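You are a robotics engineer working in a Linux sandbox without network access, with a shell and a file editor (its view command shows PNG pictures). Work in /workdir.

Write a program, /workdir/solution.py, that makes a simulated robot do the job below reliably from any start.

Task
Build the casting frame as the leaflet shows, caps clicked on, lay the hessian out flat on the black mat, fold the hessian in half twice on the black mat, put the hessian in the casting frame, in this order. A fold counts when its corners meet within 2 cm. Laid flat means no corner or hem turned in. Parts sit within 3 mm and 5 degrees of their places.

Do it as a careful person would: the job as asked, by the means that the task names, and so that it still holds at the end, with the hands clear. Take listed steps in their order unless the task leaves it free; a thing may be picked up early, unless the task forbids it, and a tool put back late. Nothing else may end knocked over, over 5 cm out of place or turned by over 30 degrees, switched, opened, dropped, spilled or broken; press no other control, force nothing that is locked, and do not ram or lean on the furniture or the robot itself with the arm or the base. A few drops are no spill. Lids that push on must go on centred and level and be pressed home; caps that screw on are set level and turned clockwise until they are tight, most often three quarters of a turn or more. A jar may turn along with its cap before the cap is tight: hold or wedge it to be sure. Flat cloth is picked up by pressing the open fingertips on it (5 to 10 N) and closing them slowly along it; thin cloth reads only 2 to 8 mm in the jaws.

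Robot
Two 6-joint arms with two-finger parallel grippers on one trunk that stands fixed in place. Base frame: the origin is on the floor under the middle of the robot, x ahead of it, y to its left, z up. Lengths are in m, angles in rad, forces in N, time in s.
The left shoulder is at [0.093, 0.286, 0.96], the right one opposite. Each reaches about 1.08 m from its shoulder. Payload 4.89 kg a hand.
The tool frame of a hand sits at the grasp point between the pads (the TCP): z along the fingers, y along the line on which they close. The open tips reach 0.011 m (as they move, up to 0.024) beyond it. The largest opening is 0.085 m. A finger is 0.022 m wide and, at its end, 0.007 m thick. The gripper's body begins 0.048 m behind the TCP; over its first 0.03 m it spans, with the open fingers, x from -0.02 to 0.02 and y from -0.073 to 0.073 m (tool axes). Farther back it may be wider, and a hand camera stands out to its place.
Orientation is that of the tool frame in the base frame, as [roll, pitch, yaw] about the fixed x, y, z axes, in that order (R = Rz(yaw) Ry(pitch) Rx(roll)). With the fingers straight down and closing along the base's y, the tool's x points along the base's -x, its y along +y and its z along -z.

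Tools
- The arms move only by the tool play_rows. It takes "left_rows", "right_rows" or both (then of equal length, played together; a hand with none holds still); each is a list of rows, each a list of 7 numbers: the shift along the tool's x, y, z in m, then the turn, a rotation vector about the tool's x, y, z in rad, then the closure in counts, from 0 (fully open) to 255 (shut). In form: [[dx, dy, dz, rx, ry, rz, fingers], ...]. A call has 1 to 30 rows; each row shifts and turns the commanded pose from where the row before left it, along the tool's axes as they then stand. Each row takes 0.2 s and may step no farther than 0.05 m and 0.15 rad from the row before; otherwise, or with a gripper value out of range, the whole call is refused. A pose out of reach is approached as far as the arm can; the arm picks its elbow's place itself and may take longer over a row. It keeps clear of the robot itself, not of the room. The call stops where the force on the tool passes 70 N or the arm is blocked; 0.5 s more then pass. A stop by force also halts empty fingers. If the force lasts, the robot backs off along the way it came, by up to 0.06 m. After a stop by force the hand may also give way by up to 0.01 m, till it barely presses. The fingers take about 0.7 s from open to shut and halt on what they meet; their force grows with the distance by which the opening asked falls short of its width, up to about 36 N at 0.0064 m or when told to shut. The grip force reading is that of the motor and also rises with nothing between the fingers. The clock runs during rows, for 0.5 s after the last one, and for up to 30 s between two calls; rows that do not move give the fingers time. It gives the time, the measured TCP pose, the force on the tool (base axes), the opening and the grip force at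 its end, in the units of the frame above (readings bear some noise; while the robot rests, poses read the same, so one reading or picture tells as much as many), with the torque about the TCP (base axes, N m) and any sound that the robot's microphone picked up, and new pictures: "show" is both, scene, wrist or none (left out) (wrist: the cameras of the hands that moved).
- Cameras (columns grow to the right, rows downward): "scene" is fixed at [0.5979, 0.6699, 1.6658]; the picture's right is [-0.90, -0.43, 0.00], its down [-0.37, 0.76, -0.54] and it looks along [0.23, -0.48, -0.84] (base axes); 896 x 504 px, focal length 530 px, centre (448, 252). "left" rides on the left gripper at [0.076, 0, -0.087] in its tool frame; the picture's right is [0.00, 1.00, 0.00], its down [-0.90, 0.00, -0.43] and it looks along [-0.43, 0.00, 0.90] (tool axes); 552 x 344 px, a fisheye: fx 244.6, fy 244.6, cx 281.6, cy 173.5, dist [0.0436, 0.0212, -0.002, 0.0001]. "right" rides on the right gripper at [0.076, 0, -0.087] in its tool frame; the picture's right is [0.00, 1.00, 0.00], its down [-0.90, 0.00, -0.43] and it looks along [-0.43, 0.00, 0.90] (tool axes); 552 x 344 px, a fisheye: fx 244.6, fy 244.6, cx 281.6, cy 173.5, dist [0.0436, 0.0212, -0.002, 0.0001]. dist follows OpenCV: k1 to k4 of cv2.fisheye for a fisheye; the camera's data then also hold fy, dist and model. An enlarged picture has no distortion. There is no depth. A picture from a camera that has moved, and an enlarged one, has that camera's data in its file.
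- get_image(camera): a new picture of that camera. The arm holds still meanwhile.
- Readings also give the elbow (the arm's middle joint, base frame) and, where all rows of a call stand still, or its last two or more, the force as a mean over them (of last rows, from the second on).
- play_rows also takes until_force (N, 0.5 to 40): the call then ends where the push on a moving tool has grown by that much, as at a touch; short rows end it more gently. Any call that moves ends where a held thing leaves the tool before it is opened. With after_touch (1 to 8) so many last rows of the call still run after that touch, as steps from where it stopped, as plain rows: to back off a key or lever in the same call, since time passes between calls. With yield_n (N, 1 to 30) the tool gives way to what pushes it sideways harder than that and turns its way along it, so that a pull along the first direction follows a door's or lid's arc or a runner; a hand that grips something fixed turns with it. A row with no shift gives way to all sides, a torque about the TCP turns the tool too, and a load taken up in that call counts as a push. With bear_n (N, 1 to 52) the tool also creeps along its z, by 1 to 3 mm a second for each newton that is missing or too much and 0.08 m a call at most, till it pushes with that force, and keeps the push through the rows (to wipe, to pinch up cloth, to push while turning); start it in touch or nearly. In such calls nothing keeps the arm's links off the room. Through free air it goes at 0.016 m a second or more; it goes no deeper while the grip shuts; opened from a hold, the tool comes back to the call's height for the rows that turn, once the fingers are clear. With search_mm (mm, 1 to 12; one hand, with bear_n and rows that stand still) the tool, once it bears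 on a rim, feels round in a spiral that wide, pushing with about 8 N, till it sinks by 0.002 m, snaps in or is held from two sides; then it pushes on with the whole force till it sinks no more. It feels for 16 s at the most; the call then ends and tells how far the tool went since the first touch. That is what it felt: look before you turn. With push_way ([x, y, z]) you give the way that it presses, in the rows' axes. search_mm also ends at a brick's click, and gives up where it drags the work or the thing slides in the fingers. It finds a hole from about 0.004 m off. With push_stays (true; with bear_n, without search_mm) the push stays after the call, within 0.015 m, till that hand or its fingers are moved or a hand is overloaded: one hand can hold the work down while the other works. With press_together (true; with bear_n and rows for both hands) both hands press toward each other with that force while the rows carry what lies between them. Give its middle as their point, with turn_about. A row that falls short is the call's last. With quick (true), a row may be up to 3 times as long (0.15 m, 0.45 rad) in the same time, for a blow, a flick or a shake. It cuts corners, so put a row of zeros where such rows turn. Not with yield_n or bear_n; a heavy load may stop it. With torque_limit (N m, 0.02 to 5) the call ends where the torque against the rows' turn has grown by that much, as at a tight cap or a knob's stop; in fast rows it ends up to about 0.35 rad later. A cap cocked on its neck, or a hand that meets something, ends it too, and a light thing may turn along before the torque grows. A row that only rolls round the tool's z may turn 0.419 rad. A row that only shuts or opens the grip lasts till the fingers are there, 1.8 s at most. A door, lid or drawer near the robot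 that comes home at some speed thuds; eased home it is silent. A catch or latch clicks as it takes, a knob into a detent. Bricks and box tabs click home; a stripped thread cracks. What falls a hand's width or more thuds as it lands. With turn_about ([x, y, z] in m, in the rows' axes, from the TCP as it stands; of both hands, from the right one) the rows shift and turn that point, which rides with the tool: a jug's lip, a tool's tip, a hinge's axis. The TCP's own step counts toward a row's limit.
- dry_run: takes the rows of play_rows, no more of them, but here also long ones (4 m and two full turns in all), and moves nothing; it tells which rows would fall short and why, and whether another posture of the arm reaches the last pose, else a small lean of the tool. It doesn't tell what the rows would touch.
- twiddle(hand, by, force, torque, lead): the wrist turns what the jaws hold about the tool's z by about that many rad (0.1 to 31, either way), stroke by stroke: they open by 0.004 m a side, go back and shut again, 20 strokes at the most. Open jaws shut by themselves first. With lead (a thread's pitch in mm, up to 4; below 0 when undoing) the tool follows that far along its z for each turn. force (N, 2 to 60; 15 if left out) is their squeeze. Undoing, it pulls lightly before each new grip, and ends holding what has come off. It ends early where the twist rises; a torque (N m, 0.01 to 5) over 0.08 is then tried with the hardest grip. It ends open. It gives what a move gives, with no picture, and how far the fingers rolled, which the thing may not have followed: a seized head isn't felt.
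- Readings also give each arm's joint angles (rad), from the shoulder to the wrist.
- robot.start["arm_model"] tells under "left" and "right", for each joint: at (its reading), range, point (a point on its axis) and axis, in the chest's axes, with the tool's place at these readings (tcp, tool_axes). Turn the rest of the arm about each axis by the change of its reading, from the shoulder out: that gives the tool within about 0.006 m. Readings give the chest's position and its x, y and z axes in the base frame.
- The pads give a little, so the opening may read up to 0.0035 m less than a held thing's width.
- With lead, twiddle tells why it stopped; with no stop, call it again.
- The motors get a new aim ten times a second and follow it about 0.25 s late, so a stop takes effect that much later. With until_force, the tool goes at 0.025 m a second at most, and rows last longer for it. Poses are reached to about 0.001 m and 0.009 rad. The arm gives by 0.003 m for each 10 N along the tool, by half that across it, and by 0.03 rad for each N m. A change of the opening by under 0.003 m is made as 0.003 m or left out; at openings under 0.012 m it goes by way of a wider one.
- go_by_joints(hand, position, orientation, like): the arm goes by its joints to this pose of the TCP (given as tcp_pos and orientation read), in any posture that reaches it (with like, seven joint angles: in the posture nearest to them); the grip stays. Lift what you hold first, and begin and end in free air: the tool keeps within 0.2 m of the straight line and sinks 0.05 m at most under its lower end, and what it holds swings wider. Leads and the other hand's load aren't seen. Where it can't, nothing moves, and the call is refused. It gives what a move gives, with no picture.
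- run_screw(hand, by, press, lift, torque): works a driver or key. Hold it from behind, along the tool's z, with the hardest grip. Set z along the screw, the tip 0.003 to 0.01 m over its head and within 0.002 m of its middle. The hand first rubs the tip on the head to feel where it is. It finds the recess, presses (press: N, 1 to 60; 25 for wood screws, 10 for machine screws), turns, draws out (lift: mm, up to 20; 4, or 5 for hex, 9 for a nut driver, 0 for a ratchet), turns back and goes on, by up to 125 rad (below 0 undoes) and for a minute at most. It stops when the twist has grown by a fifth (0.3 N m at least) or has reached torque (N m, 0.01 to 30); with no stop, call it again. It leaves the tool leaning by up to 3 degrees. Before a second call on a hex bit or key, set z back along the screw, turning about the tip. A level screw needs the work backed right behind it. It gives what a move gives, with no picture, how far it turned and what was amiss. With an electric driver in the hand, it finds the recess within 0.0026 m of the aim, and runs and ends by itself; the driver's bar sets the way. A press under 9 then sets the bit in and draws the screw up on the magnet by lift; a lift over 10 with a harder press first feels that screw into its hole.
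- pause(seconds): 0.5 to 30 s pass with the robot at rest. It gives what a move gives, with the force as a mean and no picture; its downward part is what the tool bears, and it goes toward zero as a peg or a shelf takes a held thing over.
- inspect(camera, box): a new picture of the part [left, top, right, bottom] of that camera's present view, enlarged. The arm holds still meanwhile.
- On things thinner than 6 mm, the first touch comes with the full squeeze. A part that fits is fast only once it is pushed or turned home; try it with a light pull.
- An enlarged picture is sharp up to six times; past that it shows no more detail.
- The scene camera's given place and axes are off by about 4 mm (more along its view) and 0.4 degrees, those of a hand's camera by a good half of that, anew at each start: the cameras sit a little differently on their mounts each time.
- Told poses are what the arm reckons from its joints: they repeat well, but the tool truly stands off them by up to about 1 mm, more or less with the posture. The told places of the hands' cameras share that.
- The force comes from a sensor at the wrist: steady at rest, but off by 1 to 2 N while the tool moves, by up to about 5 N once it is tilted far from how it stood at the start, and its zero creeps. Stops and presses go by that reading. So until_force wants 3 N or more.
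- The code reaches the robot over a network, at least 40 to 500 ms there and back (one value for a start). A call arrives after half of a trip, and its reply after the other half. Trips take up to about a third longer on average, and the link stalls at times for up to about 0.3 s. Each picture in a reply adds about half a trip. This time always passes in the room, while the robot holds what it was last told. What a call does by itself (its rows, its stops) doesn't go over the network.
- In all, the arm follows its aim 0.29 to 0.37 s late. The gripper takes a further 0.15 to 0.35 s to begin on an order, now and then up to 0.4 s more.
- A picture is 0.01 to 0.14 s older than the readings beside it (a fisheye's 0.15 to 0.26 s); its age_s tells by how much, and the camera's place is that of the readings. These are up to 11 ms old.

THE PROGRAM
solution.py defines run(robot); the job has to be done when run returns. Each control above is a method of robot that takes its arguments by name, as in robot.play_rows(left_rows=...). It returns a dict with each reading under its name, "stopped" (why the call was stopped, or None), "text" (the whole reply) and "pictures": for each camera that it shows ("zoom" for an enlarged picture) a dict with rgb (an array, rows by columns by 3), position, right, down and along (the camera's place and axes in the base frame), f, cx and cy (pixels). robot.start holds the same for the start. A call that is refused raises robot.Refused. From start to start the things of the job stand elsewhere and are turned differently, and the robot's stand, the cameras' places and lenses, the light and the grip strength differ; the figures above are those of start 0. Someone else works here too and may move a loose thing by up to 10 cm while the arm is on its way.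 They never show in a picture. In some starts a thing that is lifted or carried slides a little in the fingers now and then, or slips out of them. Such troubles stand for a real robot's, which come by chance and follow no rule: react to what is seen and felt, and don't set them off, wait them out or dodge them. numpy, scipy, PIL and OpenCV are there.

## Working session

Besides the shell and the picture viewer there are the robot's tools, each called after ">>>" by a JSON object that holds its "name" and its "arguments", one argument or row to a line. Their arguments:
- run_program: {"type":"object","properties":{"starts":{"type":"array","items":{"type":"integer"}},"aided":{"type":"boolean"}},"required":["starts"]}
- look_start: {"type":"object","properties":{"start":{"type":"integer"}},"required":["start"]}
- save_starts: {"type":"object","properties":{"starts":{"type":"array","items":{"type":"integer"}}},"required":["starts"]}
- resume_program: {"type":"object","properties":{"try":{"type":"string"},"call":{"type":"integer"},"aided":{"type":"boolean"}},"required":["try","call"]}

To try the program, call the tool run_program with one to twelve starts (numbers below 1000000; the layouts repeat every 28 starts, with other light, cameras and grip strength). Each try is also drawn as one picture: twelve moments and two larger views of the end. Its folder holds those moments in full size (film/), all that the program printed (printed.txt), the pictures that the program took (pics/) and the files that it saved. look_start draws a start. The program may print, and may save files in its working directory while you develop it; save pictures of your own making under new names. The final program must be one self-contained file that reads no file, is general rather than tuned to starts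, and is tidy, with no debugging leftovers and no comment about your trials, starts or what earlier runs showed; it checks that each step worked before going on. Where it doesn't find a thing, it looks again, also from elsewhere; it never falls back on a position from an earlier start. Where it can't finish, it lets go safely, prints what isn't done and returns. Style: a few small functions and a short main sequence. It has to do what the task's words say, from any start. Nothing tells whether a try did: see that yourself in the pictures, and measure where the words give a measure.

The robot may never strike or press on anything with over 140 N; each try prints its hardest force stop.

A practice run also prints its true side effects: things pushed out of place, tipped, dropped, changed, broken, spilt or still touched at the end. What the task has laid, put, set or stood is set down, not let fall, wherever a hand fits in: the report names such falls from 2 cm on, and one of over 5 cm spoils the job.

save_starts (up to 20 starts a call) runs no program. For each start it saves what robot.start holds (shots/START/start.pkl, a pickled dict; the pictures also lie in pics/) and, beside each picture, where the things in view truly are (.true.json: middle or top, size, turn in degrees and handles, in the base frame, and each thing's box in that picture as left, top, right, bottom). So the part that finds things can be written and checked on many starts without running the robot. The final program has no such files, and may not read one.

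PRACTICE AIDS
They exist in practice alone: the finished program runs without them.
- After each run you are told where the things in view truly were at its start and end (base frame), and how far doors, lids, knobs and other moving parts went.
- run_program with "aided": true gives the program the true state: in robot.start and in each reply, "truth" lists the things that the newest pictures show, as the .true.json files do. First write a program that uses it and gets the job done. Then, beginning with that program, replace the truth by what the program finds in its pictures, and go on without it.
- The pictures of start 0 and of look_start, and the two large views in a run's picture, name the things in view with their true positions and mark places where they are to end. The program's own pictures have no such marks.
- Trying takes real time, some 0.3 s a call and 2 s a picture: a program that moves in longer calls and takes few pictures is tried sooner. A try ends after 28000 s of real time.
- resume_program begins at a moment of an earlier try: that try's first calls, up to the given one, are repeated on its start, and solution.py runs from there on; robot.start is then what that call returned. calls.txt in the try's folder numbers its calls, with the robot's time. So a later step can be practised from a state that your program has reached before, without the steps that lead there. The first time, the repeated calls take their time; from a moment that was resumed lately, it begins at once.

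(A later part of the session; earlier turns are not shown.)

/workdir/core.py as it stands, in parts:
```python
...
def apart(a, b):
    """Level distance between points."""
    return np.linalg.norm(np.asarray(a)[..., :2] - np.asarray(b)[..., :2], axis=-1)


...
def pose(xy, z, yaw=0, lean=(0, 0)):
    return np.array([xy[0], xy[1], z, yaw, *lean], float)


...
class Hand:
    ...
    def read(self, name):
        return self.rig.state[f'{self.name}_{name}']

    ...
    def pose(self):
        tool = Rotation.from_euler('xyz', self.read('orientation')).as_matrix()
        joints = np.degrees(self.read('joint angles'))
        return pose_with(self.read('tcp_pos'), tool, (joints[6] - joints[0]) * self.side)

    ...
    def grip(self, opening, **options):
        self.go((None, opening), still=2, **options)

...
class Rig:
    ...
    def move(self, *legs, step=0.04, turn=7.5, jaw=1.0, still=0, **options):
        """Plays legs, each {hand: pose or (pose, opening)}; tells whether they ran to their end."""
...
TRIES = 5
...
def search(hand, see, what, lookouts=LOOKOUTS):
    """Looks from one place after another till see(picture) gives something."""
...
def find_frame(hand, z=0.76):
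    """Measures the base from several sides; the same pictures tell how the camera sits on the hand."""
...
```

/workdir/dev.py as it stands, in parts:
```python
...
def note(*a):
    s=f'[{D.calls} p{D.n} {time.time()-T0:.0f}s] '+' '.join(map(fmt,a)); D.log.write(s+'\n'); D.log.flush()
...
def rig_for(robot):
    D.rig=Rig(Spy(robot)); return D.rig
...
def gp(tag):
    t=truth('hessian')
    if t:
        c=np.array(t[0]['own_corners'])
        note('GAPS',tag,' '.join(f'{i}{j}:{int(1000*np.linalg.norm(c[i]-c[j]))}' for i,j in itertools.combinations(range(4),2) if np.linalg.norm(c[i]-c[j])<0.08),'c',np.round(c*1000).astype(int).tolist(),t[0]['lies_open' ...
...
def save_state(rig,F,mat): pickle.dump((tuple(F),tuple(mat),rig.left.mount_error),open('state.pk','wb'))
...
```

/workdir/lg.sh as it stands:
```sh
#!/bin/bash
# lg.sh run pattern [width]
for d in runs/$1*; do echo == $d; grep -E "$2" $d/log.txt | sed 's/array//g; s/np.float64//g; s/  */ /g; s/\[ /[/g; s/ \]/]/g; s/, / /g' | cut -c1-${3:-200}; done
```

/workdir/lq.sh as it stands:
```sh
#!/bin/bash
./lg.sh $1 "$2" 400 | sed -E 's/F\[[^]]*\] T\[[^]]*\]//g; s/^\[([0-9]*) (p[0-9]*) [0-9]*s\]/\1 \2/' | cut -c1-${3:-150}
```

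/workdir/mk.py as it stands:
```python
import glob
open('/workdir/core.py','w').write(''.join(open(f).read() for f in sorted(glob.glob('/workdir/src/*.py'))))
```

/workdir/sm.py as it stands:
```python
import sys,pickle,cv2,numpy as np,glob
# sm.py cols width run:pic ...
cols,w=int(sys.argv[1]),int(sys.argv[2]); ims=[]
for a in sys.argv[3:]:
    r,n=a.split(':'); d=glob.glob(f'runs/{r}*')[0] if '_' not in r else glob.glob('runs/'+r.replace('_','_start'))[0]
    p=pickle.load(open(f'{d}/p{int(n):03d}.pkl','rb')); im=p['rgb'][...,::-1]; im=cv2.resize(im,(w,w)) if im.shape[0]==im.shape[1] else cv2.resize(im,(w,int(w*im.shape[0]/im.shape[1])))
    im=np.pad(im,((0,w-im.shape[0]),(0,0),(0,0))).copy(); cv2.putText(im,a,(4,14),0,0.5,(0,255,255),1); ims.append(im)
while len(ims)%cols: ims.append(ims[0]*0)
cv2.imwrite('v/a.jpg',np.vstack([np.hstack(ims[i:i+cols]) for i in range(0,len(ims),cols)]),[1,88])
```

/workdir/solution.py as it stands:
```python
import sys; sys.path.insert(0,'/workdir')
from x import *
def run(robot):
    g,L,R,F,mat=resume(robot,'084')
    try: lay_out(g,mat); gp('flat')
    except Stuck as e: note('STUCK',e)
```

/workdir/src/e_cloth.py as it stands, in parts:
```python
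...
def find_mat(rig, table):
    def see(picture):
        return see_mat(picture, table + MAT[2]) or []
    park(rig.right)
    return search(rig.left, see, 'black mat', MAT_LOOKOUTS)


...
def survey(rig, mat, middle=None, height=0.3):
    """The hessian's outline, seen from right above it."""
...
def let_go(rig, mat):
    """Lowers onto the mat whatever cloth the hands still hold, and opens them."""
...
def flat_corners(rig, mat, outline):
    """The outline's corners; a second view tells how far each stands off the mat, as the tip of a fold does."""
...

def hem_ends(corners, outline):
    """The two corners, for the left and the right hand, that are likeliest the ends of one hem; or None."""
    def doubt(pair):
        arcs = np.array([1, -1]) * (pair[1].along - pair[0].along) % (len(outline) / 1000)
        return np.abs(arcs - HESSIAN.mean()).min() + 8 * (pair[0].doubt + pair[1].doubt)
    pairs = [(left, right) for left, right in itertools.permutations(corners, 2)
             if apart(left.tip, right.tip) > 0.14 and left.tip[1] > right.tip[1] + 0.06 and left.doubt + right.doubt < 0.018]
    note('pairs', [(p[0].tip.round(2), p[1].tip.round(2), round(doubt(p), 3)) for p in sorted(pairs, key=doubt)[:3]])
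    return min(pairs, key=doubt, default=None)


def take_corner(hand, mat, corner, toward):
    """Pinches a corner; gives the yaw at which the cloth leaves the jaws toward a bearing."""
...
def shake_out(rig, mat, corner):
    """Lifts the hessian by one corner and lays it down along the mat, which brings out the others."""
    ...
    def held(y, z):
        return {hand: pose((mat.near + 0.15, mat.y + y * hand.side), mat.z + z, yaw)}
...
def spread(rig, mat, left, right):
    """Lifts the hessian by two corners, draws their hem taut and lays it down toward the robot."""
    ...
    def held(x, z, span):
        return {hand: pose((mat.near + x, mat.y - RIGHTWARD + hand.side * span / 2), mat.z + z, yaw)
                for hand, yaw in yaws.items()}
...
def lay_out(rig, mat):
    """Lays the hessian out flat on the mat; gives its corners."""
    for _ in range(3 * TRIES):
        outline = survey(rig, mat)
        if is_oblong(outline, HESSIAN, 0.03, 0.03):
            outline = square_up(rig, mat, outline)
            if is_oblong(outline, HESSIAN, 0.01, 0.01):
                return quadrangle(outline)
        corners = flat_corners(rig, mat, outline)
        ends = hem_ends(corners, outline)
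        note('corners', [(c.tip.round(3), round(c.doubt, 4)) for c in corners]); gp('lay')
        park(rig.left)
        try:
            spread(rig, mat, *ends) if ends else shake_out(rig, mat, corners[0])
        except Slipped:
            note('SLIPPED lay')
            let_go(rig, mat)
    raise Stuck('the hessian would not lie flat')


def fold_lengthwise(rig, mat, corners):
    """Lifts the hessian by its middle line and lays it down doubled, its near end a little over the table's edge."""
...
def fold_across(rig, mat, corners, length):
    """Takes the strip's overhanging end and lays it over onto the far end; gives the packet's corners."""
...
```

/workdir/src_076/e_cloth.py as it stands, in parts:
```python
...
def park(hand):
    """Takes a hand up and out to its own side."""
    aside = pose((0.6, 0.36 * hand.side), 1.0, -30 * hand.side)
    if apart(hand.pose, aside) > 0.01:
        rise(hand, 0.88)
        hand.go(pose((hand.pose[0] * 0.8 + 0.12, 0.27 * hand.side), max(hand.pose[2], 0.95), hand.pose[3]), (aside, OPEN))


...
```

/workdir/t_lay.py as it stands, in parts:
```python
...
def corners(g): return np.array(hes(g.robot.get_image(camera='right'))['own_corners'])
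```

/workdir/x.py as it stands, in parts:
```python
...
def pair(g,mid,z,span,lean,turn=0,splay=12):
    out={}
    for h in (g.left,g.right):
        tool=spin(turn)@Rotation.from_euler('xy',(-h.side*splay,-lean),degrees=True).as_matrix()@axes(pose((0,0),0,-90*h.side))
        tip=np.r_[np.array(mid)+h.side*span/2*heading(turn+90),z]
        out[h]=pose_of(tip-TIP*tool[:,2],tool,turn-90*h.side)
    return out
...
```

```bash
cd /workdir && ./lq.sh 086 'pairs|GAPS|SLIP|taut|STUCK' 130 | sed -E 's/GAPS lay.* c / /; s/R\[[^]]*\]\[[^]]*\]//; s/L\[[^]]*\]\[[^]]*\]//'; python3 sm.py 5 256 $(grep 'GAPS lay' runs/086*/log.txt | sed -E 's/^\[[0-9]* p([0-9]*).*/\1/' | awk '{printf "086:%d ",$1-1}')
```

```text
== runs/086_start74
4 p2 pairs [(([0.75 0.13]) ([0.78 -0.18]) (0.153)) (([0.83 0.11]) ([0.78 -0.18]) (0.183)) (([0.78 0.17]) ([0.78 -0.18]) (0.206))]
4 p2  [[786 183 744] [805 -19 743] [778 -183 743] [761 -46 743]] 0.3900 0.7770
17 p2 taut 0.3191   w=0.0025   w=0.0029
33 p5 pairs [(([0.8  -0.01]) ([0.68 -0.21]) (0.103)) (([0.8  -0.04]) ([0.68 -0.21]) (0.112)) (([0.67 0.16]) ([0.8  -0.04]) (0.12))
33 p5  [[669 161 745] [793 -31 743] [682 -211 743] [725 -49 743]] 0.5100 0.7650
46 p5 taut 0.1968   w=0.0025   w=0.0032
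62 p8 pairs []
62 p8  [[815 60 743] [671 69 747] [598 -123 750] [846 -153 743]] 0.6600 0.7850
81 p11 pairs [(([0.75 0.18]) ([0.73 -0.04]) (0.101)) (([0.75 0.18]) ([0.87 -0.]) (0.163)) (([0.75 0.18]) ([0.87 -0.04]) (0.19))]
81 p11  [[756 189 751] [719 -1 754] [811 -114 754] [794 81 751]] 0.4200 0.7770
99 p11 taut 0.1967   w=0.0029   w=0.0029
126 p16 pairs [(([0.64 0.06]) ([0.64 -0.2]) (0.039)) (([0.86 0.04]) ([0.86 -0.21]) (0.133)) (([0.86 0.04]) ([0.64 -0.2]) (0.253))]
126 p16  [[688 57 747] [629 -157 757] [852 -202 752] [858 46 743]] 0.8000 0.7570
139 p16 taut 0.2119   w=0.0029   w=0.0021
155 p19 pairs [(([0.65 0.07]) ([0.65 -0.19]) (0.061)) (([0.65 0.07]) ([0.86 -0.]) (0.141)) (([0.85 0.07]) ([0.86 -0.19]) (0.153))]
155 p19  [[694 65 745] [636 -138 752] [854 -183 751] [842 60 743]] 0.7900 0.7580
168 p19 taut 0.2054   w=0.0036   w=0.0015
184 p22 pairs [(([0.65 0.08]) ([0.61 -0.14]) (0.102)) (([0.65 0.08]) ([0.64 -0.18]) (0.107)) (([0.83 0.07]) ([0.64 -0.18]) (0.286)
184 p22  [[702 73 753] [615 -132 753] [842 -177 752] [823 70 743]] 0.7600 0.7690
197 p22 taut 0.1928   w=0.0032   w=0.0036
213 p25 pairs [(([0.64 0.05]) ([0.65 -0.21]) (0.097)) (([0.82 0.07]) ([0.85 -0.18]) (0.131)) (([0.82 0.07]) ([0.65 -0.21]) (0.254)
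213 p25  [[700 45 743] [656 -175 743] [848 -179 750] [815 68 743]] 0.7500 0.7650
226 p25 taut 0.2010   w=0.0025   w=0.0036
242 p28 pairs [(([0.64 0.07]) ([0.65 -0.17]) (0.112)) (([0.79 0.09]) ([0.65 -0.17]) (0.236)) (([0.81 0.07]) ([0.65 -0.17]) (0.277)
242 p28  [[714 66 754] [665 -152 743] [835 -146 751] [780 81 743]] 0.6600 0.7650
255 p28 taut 0.1917   w=0.0032   w=0.0021
271 p31 pairs [(([0.76 0.08]) ([0.79 -0.16]) (0.12)) (([0.78 0.06]) ([0.79 -0.16]) (0.126)) (([0.64 0.08]) ([0.62 -0.16]) (0.145))
271 p31  [[690 59 746] [655 -148 743] [788 -154 750] [745 71 744]] 0.5900 0.7750
284 p31 taut 0.1733   w=0.0021   w=0.0029
298 p33 pairs [(([0.82 0.07]) ([0.87 -0.14]) (0.109)) (([0.68 0.08]) ([0.68 -0.14]) (0.114)) (([0.68 0.08]) ([0.65 -0.13]) (0.122)
298 p33  [[821 69 749] [854 -128 743] [677 -132 765] [667 62 743]] 0.5600 0.7810
311 p33 taut 0.1651   w=0.0029   w=0.0011
327 p36 pairs [(([0.65 0.02]) ([0.68 -0.2]) (0.078)) (([0.65 0.02]) ([0.66 -0.19]) (0.109)) (([0.65 0.02]) ([0.92 -0.04]) (0.112))
327 p36  [[644 22 743] [671 -173 743] [822 -164 752] [913 5 743]] 0.6000 0.7820
345 p36 taut 0.1954   w=0.0029   w=0.0
346 p36 SLIPPED lay
355 p38 pairs [(([0.77 0.05]) ([0.91 -0.06]) (0.169))]
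355 p38  [[796 30 756] [697 -18 743] [794 -41 743] [863 -62 772]] 0.2600 0.7960
368 p38 taut 0.1641   w=0.0025   w=0.0029
384 p41 pairs [(([0.75 -0.07]) ([0.65 -0.18]) (0.202)) (([0.67 0.05]) ([0.65 -0.18]) (0.212))]
384 p41  [[643 45 772] [657 36 743] [665 -89 743] [700 -163 755]] 0.3400 0.7820
397 p41 taut 0.1489   w=0.0025   w=0.0032
413 p44 pairs [(([0.65 0.07]) ([0.7  -0.13]) (0.09)) (([0.71 0.04]) ([0.7  -0.13]) (0.14)) (([0.65 0.07]) ([0.73 -0.1]) (0.177))]
413 p44  [[693 -23 749] [701 14 755] [702 35 770] [701 -97 751]] 0.2300 0.7890
426 p44 taut 0.1632   w=0.004   w=0.0044
433 p44 STUCK the hessian would not lie flat
```

View /workdir/v/a.jpg

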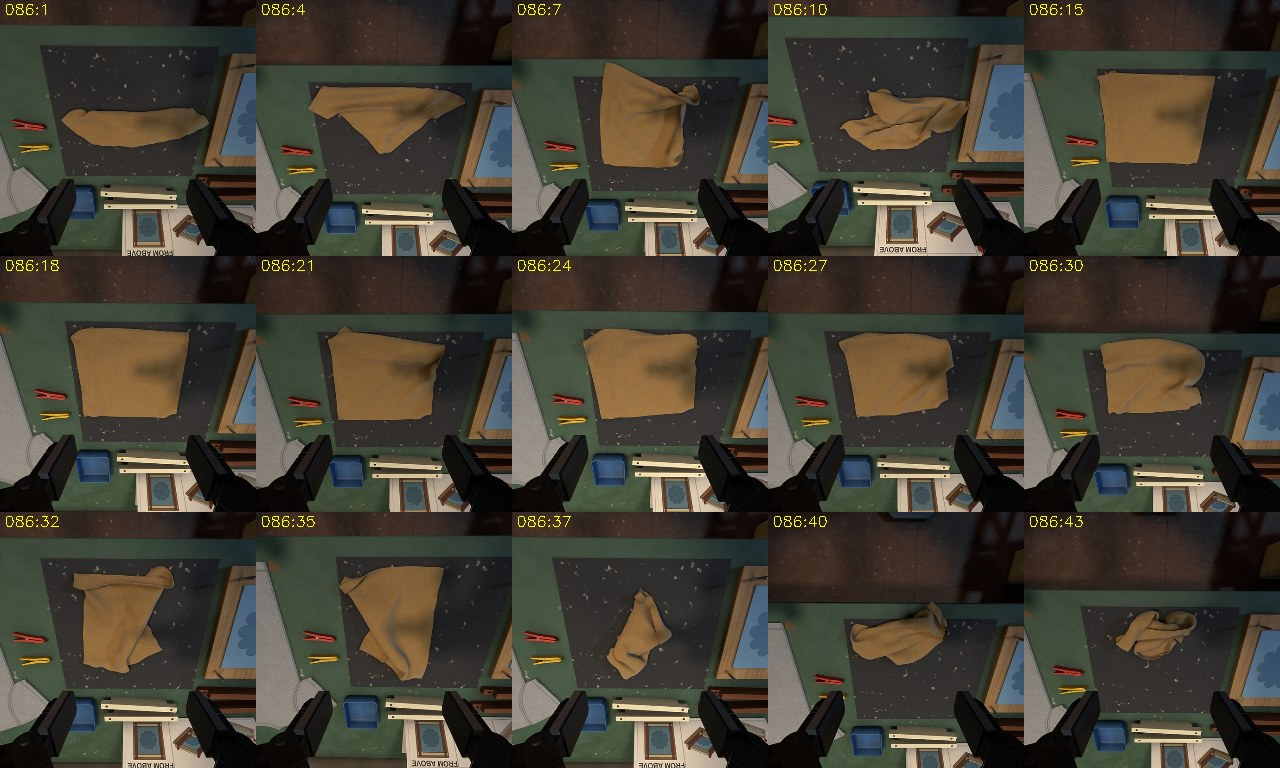

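```bash
cd /workdir && python3 - <<'E'
p='src/e_cloth.py'; s=open(p).read()
s=s.replace('''def hem_ends(corners, outline):
    """The two corners, for the left and the right hand, that are likeliest the ends of one hem; or None."""''','''def hem_ends(corners, outline, held_side):
    """The two corners, for the left and the right hand, that are likeliest the ends of one hem; or None.

    Corners that last hung free, beyond the x of held_side, are truer than those that were held.
    """''')
s=s.replace("+ 8 * (pair[0].doubt + pair[1].doubt)","+ sum(8 * end.doubt + 0.12 * (end.tip[0] < held_side) for end in pair)")
s=s.replace(" and left.doubt + right.doubt < 0.018]","]")
s=s.replace("    for _ in range(3 * TRIES):\n        outline = survey(rig, mat)\n        if is_oblong","    held_side = 0\n    for _ in range(3 * TRIES):\n        outline = survey(rig, mat)\n        if is_oblong")
s=s.replace("ends = hem_ends(corners, outline)","ends, held_side = hem_ends(corners, outline, held_side), 0")
s=s.replace("""            spread(rig, mat, *ends) if ends else shake_out(rig, mat, corners[0])
""","""            if ends:
                spread(rig, mat, *ends)
                held_side = mat.near + 0.1
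            else:
                shake_out(rig, mat, corners[0])
""")
open(p,'w').write(s)
E
python3 mk.py; cat > drv_mess.py <<'E'
import sys; sys.path.insert(0,'/workdir')
from x import *
def run(robot):
    g=rig_for(robot); L,R=g.left,g.right
    park(R); F=find_frame(L); mat=find_mat(g,F.table); save_state(g,F,mat)
    k=int(os.getcwd().split('start')[-1])%6
    try:
        if k in(0,1,2,5):
            o=survey(g,mat); cs=flat_corners(g,mat,o); park(L)
            if k==0: shake_out(g,mat,cs[0])
            if k==1: spread(g,mat,min(cs,key=lambda c:apart(c.tip,(0.833,0.09))),min(cs,key=lambda c:c.tip[0]))
            if k==2: shake_out(g,mat,cs[-1])
            if k==5:
                a,b=hem_ends(cs,o,0); take_corner(R,mat,b,45); take_corner(L,mat,a,-45)
                g.move({L:pose((0.78,0.04),1.0,L.pose[3]),R:pose((0.78,-0.14),1.0,R.pose[3])}); R.grip(0.03); let_go(g,mat)
        else:
            c=lay_out(g,mat); gp('flat'); c=fold_lengthwise(g,mat,c)
            if k==4: fold_across(g,mat,c,0.276)
    except Slipped: note('SLIPPED in mess'); let_go(g,mat)
    note('MESSED',k)
    try: lay_out(g,mat); gp('flat')
    except Stuck as e: note('STUCK',e)
E
cp drv_mess.py solution.py
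```

```text
(no output)
```

>>> {"name": "run_program", "arguments": {
  "starts": [84,85,86,87,88,89],
  "aided": true
}}

```text
start 84: the program ran to its end; ended at 1181 s after 468 calls; force stops 3, the hardest at 100 N; side effects: none; picture: runs/087_start84/film.png
truly, at the start (base frame, m): long fence middle [0.94, 0.295, 0.758], turned -88.0 degrees; short fence middle [0.992, 0.01, 0.758], turned -90.0 degrees; long fence middle [1.006, 0.27, 0.758], turned -85.0 degrees; short fence middle [1.041, 0.014, 0.758], turned -89.0 degrees; pin cap middle [0.69, 0.499, 0.749], turned 3.0 degrees; pin cap middle [0.764, 0.481, 0.749], turned -34.0 degrees; pin cap middle [0.719, 0.451, 0.749], turned 1.0 degrees; pin cap middle [0.882, 0.496, 0.749], turned -22.0 degrees; hessian middle [0.782, -0.016, 0.759], its own corners [[0.764, 0.093, 0.743], [0.796, -0.004, 0.743], [0.867, -0.114, 0.743], [0.679, -0.031, 0.743]], 35% lying open; black mat top [0.785, -0.015, 0.742], turned -90.0 degrees; casting frame top [0.77, 0.305, 0.761], turned -90.0 degrees; red peg middle [0.79, -0.26, 0.748], turned -95.0 degrees
truly, at the end (base frame, m): long fence middle [0.94, 0.295, 0.758], turned -88.0 degrees; short fence middle [0.992, 0.01, 0.758], turned -90.0 degrees; long fence middle [1.006, 0.27, 0.758], turned -85.0 degrees; short fence middle [1.041, 0.014, 0.758], turned -89.0 degrees; pin cap middle [0.69, 0.499, 0.749], turned 3.0 degrees; pin cap middle [0.764, 0.481, 0.749], turned -34.0 degrees; pin cap middle [0.719, 0.451, 0.749], turned 1.0 degrees; pin cap middle [0.882, 0.496, 0.749], turned -22.0 degrees; hessian middle [0.672, -0.016, 0.756], its own corners [[0.683, -0.182, 0.752], [0.682, -0.012, 0.749], [0.646,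 -0.008, 0.747], [0.744, 0.006, 0.743]], 25% lying open; black mat top [0.785, -0.015, 0.742], turned -90.0 degrees; casting frame top [0.77, 0.305, 0.761], turned -90.0 degrees; red peg middle [0.79, -0.26, 0.748], turned -95.0 degrees; yellow peg middle [0.85, -0.26, 0.748], turned -86.0 degrees; blue tin middle [1.03, -0.17, 0.757], turned -90.0 degrees; grey t-shirt middle [0.894, -0.53, 0.742], its own corners (two of the hem, then the upper outer ends) [[0.634, -0.712, 0.742], [0.634, -0.348, 0.743], [1.021, -0.255, 0.743], [1.021, -0.805, 0.743]], the middle of its top edge [1.118, -0.53, 0.742], 100% lying open

start 85: the program ran to its end; ended at 1171 s after 498 calls; force stops 6, the hardest at 74 N; side effects: none; picture: runs/087_start85/film.png
truly, at the start (base frame, m): long fence middle [0.947, 0.317, 0.758], turned -89.0 degrees; short fence middle [0.977, 0.056, 0.758], turned -92.0 degrees; long fence middle [1.003, 0.32, 0.758], turned -91.0 degrees; short fence middle [1.025, 0.028, 0.758], turned -92.0 degrees; pin cap middle [0.654, 0.462, 0.749], turned 1.0 degrees; pin cap middle [0.71, 0.489, 0.749], turned 7.0 degrees; pin cap middle [0.808, 0.453, 0.749], turned 16.0 degrees; pin cap middle [0.947, 0.47, 0.749], turned -6.0 degrees; hessian middle [0.782, -0.016, 0.759], its own corners [[0.764, 0.093, 0.743], [0.796, -0.004, 0.743], [0.867, -0.114, 0.743], [0.679, -0.031, 0.743]], 35% lying open; black mat top [0.785, -0.015, 0.742], turned -90.0 degrees; casting frame top [0.77, 0.305, 0.761], turned -90.0 degrees; red peg middle [0.79, -0.26, 0.748], turned -95.0 degrees
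truly, at the end (base frame, m): long fence middle [0.947, 0.317, 0.758], turned -89.0 degrees; short fence middle [0.977, 0.056, 0.758], turned -92.0 degrees; long fence middle [1.003, 0.32, 0.758], turned -91.0 degrees; short fence middle [1.025, 0.028, 0.758], turned -92.0 degrees; pin cap middle [0.654, 0.462, 0.749], turned 1.0 degrees; pin cap middle [0.71, 0.489, 0.749], turned 7.0 degrees; pin cap middle [0.808, 0.453, 0.749], turned 16.0 degrees; pin cap middle [0.947, 0.47, 0.749], turned -6.0 degrees; hessian middle [0.738, -0.012, 0.751], its own corners [[0.868, -0.095, 0.743], [0.81, 0.012, 0.743], [0.715, 0.013, 0.763], [0.687, -0.116, 0.753]], 46% lying open; black mat top [0.785, -0.015, 0.742], turned -90.0 degrees; casting frame top [0.77, 0.305, 0.761], turned -90.0 degrees; red peg middle [0.79, -0.26, 0.748], turned -95.0 degrees; yellow peg middle [0.85, -0.26, 0.748], turned -86.0 degrees; blue tin middle [1.03, -0.17, 0.757], turned -90.0 degrees; grey t-shirt middle [0.894, -0.53, 0.742], its own corners (two of the hem, then the upper outer ends) [[0.634, -0.712, 0.742], [0.634, -0.348, 0.743], [1.021, -0.255, 0.743], [1.021, -0.805, 0.743]], the middle of its top edge [1.118, -0.53, 0.742], 100% lying open

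start 86: the program ran to its end; ended at 1073 s after 453 calls; force stops 0; side effects: scrim is still touched; picture: runs/087_start86/film.png
truly, at the start (base frame, m): long fence middle [0.936, 0.335, 0.758], turned -96.0 degrees; short fence middle [0.979, 0.015, 0.758], turned -86.0 degrees; long fence middle [1.018, 0.332, 0.758], turned -93.0 degrees; short fence middle [1.033, 0.025, 0.758], turned -94.0 degrees; pin cap middle [0.642, 0.46, 0.749], turned -31.0 degrees; pin cap middle [0.733, 0.477, 0.749], turned 5.0 degrees; pin cap middle [0.804, 0.496, 0.749], turned 8.0 degrees; pin cap middle [0.852, 0.492, 0.749], turned -10.0 degrees; hessian middle [0.782, -0.016, 0.759], its own corners [[0.764, 0.093, 0.743], [0.796, -0.004, 0.743], [0.867, -0.114, 0.743], [0.679, -0.031, 0.743]], 35% lying open; black mat top [0.785, -0.015, 0.742], turned -90.0 degrees; casting frame top [0.77, 0.305, 0.761], turned -90.0 degrees
truly, at the end (base frame, m): long fence middle [0.936, 0.335, 0.758], turned -96.0 degrees; short fence middle [0.979, 0.015, 0.758], turned -86.0 degrees; long fence middle [1.018, 0.332, 0.758], turned -93.0 degrees; short fence middle [1.033, 0.025, 0.758], turned -94.0 degrees; pin cap middle [0.642, 0.46, 0.749], turned -31.0 degrees; pin cap middle [0.733, 0.477, 0.749], turned 5.0 degrees; pin cap middle [0.804, 0.496, 0.749], turned 8.0 degrees; pin cap middle [0.852, 0.492, 0.749], turned -10.0 degrees; hessian middle [0.782, -0.034, 0.761], its own corners [[0.815, -0.015, 0.746], [0.782, -0.016, 0.749], [0.673, -0.017, 0.743], [0.869, -0.015, 0.77]], 23% lying open; black mat top [0.785, -0.015, 0.742], turned -90.0 degrees; casting frame top [0.77, 0.305, 0.761], turned -90.0 degrees; red peg middle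 [0.796, -0.26, 0.748], turned -103.0 degrees; yellow peg middle [0.851, -0.26, 0.748], turned -88.0 degrees; blue tin middle [1.03, -0.17, 0.757], turned -90.0 degrees; grey t-shirt middle [0.894, -0.53, 0.742], its own corners (two of the hem, then the upper outer ends) [[0.634, -0.712, 0.742], [0.634, -0.348, 0.743], [1.021, -0.255, 0.743], [1.021, -0.805, 0.743]], the middle of its top edge [1.118, -0.53, 0.742], 100% lying open

start 87: the program ran to its end; ended at 1191 s after 501 calls; force stops 2, the hardest at 70 N; side effects: scrim is still touched; picture: runs/087_start87/film.png
truly, at the start (base frame, m): long fence middle [0.944, 0.293, 0.759], turned -92.0 degrees; short fence middle [0.984, 0.016, 0.758], turned -93.0 degrees; long fence middle [1.025, 0.327, 0.758], turned -75.0 degrees; short fence middle [1.044, 0.019, 0.758], turned -88.0 degrees; pin cap middle [0.723, 0.47, 0.749], turned 18.0 degrees; pin cap middle [0.687, 0.496, 0.749], turned 1.0 degrees; pin cap middle [0.924, 0.457, 0.749], turned 5.0 degrees; pin cap middle [0.872, 0.49, 0.749], turned 31.0 degrees; hessian middle [0.782, -0.016, 0.759], its own corners [[0.764, 0.093, 0.743], [0.796, -0.004, 0.743], [0.867, -0.114, 0.743], [0.679, -0.031, 0.743]], 35% lying open; black mat top [0.785, -0.015, 0.742], turned -90.0 degrees; casting frame top [0.77, 0.305, 0.761], turned -90.0 degrees; red peg middle [0.79, -0.26, 0.748], turned -95.0 degrees; yellow peg middle [0.85, -0.26, 0.748], turned -86.0 degrees
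truly, at the end (base frame, m): long fence middle [0.944, 0.293, 0.759], turned -92.0 degrees; short fence middle [0.984, 0.016, 0.758], turned -93.0 degrees; long fence middle [1.025, 0.327, 0.758], turned -75.0 degrees; short fence middle [1.044, 0.019, 0.758], turned -88.0 degrees; pin cap middle [0.723, 0.47, 0.749], turned 18.0 degrees; pin cap middle [0.687, 0.496, 0.749], turned 1.0 degrees; pin cap middle [0.924, 0.457, 0.749], turned 5.0 degrees; pin cap middle [0.872, 0.49, 0.749], turned 31.0 degrees; hessian middle [0.748, -0.051, 0.752], its own corners [[0.91, -0.134, 0.743], [0.838, 0.102, 0.748], [0.587, 0.008, 0.77], [0.67, -0.179, 0.778]], 84% lying open; black mat top [0.785, -0.015, 0.742], turned -90.0 degrees; casting frame top [0.77, 0.305, 0.761], turned -90.0 degrees; red peg middle [0.79, -0.26, 0.748], turned -95.0 degrees; yellow peg middle [0.85, -0.26, 0.748], turned -86.0 degrees; blue tin middle [1.03, -0.17, 0.757], turned -90.0 degrees

start 88: the program ran to its end; ended at 1356 s after 577 calls; force stops 1, the hardest at 72 N; side effects: scrim is still touched; picture: runs/087_start88/film.png
truly, at the start (base frame, m): long fence middle [0.937, 0.266, 0.759], turned -89.0 degrees; short fence middle [0.994, 0.053, 0.758], turned -89.0 degrees; long fence middle [1.011, 0.34, 0.758], turned -80.0 degrees; short fence middle [1.046, 0.035, 0.758], turned -92.0 degrees; pin cap middle [0.717, 0.454, 0.749], turned 26.0 degrees; pin cap middle [0.734, 0.499, 0.749], turned -10.0 degrees; pin cap middle [0.688, 0.491, 0.749], turned -3.0 degrees; pin cap middle [0.872, 0.452, 0.749], turned 25.0 degrees; hessian middle [0.782, -0.016, 0.759], its own corners [[0.764, 0.093, 0.743], [0.796, -0.004, 0.743], [0.867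, -0.114, 0.743], [0.679, -0.031, 0.743]], 35% lying open; black mat top [0.785, -0.015, 0.742], turned -90.0 degrees; casting frame top [0.77, 0.305, 0.761], turned -90.0 degrees; red peg middle [0.79, -0.26, 0.748], turned -95.0 degrees
truly, at the end (base frame, m): long fence middle [0.937, 0.266, 0.759], turned -89.0 degrees; short fence middle [0.994, 0.053, 0.758], turned -89.0 degrees; long fence middle [1.011, 0.34, 0.758], turned -80.0 degrees; short fence middle [1.046, 0.035, 0.758], turned -92.0 degrees; pin cap middle [0.717, 0.454, 0.749], turned 26.0 degrees; pin cap middle [0.734, 0.499, 0.749], turned -10.0 degrees; pin cap middle [0.688, 0.491, 0.749], turned -3.0 degrees; pin cap middle [0.872, 0.452, 0.749], turned 25.0 degrees; hessian middle [0.779, -0.004, 0.758], its own corners [[0.728, -0.074, 0.748], [0.824, -0.004, 0.743], [0.839, -0.001, 0.743], [0.775, -0.058, 0.743]], 29% lying open; black mat top [0.785, -0.015, 0.742], turned -90.0 degrees; casting frame top [0.77, 0.305, 0.761], turned -90.0 degrees; red peg middle [0.79, -0.26, 0.748], turned -95.0 degrees; yellow peg middle [0.85, -0.26, 0.748], turned -86.0 degrees; blue tin middle [1.03, -0.17, 0.757], turned -90.0 degrees

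start 89: the program ran to its end; ended at 1048 s after 471 calls; force stops 1, the hardest at 71 N; side effects: scrim is still touched; picture: runs/087_start89/film.png
truly, at the start (base frame, m): long fence middle [0.934, 0.347, 0.758], turned -86.0 degrees; short fence middle [0.987, 0.051, 0.758], turned -88.0 degrees; long fence middle [0.993, 0.315, 0.758], turned -97.0 degrees; short fence middle [1.03, 0.02, 0.758], turned -90.0 degrees; pin cap middle [0.646, 0.475, 0.749], turned -5.0 degrees; pin cap middle [0.774, 0.486, 0.749], turned -21.0 degrees; pin cap middle [0.706, 0.49, 0.749], turned 7.0 degrees; pin cap middle [0.828, 0.503, 0.749], turned -2.0 degrees; hessian middle [0.782, -0.016, 0.759], its own corners [[0.764, 0.093, 0.743], [0.796, -0.004, 0.743], [0.867, -0.114, 0.743], [0.679, -0.031, 0.743]], 35% lying open; black mat top [0.785, -0.015, 0.742], turned -90.0 degrees; casting frame top [0.77, 0.305, 0.761], turned -90.0 degrees
truly, at the end (base frame, m): long fence middle [0.934, 0.347, 0.758], turned -86.0 degrees; short fence middle [0.987, 0.051, 0.758], turned -88.0 degrees; long fence middle [0.993, 0.315, 0.758], turned -97.0 degrees; short fence middle [1.03, 0.02, 0.758], turned -90.0 degrees; pin cap middle [0.646, 0.475, 0.749], turned -5.0 degrees; pin cap middle [0.774, 0.486, 0.749], turned -21.0 degrees; pin cap middle [0.706, 0.49, 0.749], turned 7.0 degrees; pin cap middle [0.828, 0.503, 0.749], turned -2.0 degrees; hessian middle [0.789, -0.01, 0.759], its own corners [[0.813, -0.118, 0.754], [0.79, -0.016, 0.754], [0.695, -0.043, 0.753], [0.806, -0.003, 0.746]], 29% lying open; black mat top [0.785, -0.015, 0.742], turned -90.0 degrees; casting frame top [0.77, 0.305, 0.761], turned -90.0 degrees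; red peg middle [0.79, -0.26, 0.748], turned -95.0 degrees; yellow peg middle [0.849, -0.261, 0.748], turned -85.0 degrees; blue tin middle [1.03, -0.17, 0.757], turned -90.0 degrees
```

```bash
cd /workdir && cat > lay.py <<'E'
import glob,re,sys
for d in sorted(glob.glob('runs/'+sys.argv[1]+'*')):
    out=[]
    for l in open(d+'/log.txt'):
        if 'GAPS lay' in l: out.append('\n %s %d%%'%(re.search(r'p\d+',l).group(0),100*float(l.split()[-2])) if len(sys.argv)>2 else '| %d%%'%(100*float(l.split()[-2])))
        elif 'taut' in l: out.append('t%d'%(1000*float(l.split('taut')[1].split()[0])))
        elif 'SLIPPED' in l: out.append('SLIP')
        elif 'MESSED' in l: out.append('MESSED')
        elif 'GAPS flat' in l: out.append('FLAT')
        elif 'other arm' in l or "robot's body" in l: out.append('a')
        elif 'out of reach' in l: out.append('r')
        elif 'passed' in l or 'force' in l and 'stopped' in l and 'grown' not in l: out.append('F')
        elif re.search(r'pinch [LR].* w=0\.000\d*$|w=0\.0$',l) and '] pinch' in l: out.append('m')
    print(d[5:],' '.join(out))
E
python3 lay.py 087; python3 sm.py 8 160 $(for s in 85 87 88; do grep 'GAPS lay' runs/087_start$s/log.txt | sed -E 's/^\[[0-9]* p([0-9]*).*/\1/' | awk -v s=$s '{printf "087_%s:%d ",s,$1-1}'; done)
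```

```text
087_start84 MESSED | 49% t207 | 42% m m t213 | 39% t173 | 40% t319 | 31% t160 | 56% SLIP | 28% SLIP | 32% a a a a m a a a m a a a m SLIP | 27% m m a a m SLIP a a a a F a a | 28% t225 | 38% t182 | 28% t206 | 26% t205 | 23% t150 | 23% t185
087_start85 t169 MESSED | 53% t178 | 65% t230 SLIP | 24% a a a a m a a a m a a a m SLIP | 33% a a m m a m SLIP a | 32% t184 | 65% t170 | 52% t174 | 59% t132 | 56% m m SLIP | 28% a a a m a a m a a m SLIP | 26% a a a m a a t191 | 52% m m m m SLIP | 49% t181 | 40% t173 | 62% m t158
087_start86 MESSED | 27% t290 | 50% t163 | 71% t198 SLIP | 31% t312 | 34% t200 | 26% t226 | 33% t174 | 50% t171 | 48% t156 | 54% t255 | 41% t280 | 38% t180 | 37% t164 | 42% t179 | 38% SLIP
087_start87 | 35% t210 FLAT MESSED | 53% | 36% t158 | 41% t121 | 41% t182 | 33% m t193 | 59% t158 | 68% m t156 | 53% t126 | 55% SLIP | 27% F m t163 | 37% t180 | 51% F t157 SLIP | 30% a t192 | 61% t174 | 55% t148
087_start88 | 35% t207 FLAT MESSED | 27% t121 | 26% m m m SLIP | 26% m m m m m SLIP a a a | 22% m t244 | 52% m m t211 SLIP | 30% t298 | 47% m t180 | 31% t298 | 42% m t171 | 89% t189 | 77% m m m SLIP | 37% a t183 | 63% t134 | 59% SLIP | 28% a a a a m a a a m a a a m SLIP
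087_start89 MESSED | 26% t335 | 50% t200 | 66% F t107 | 38% t162 | 35% m t171 | 21% t224 | 27% t158 | 46% t171 | 46% a a a m a t180 | 64% t177 | 59% t207 | 39% m t192 SLIP | 26% t167 | 25% t164 | 41% SLIP
```

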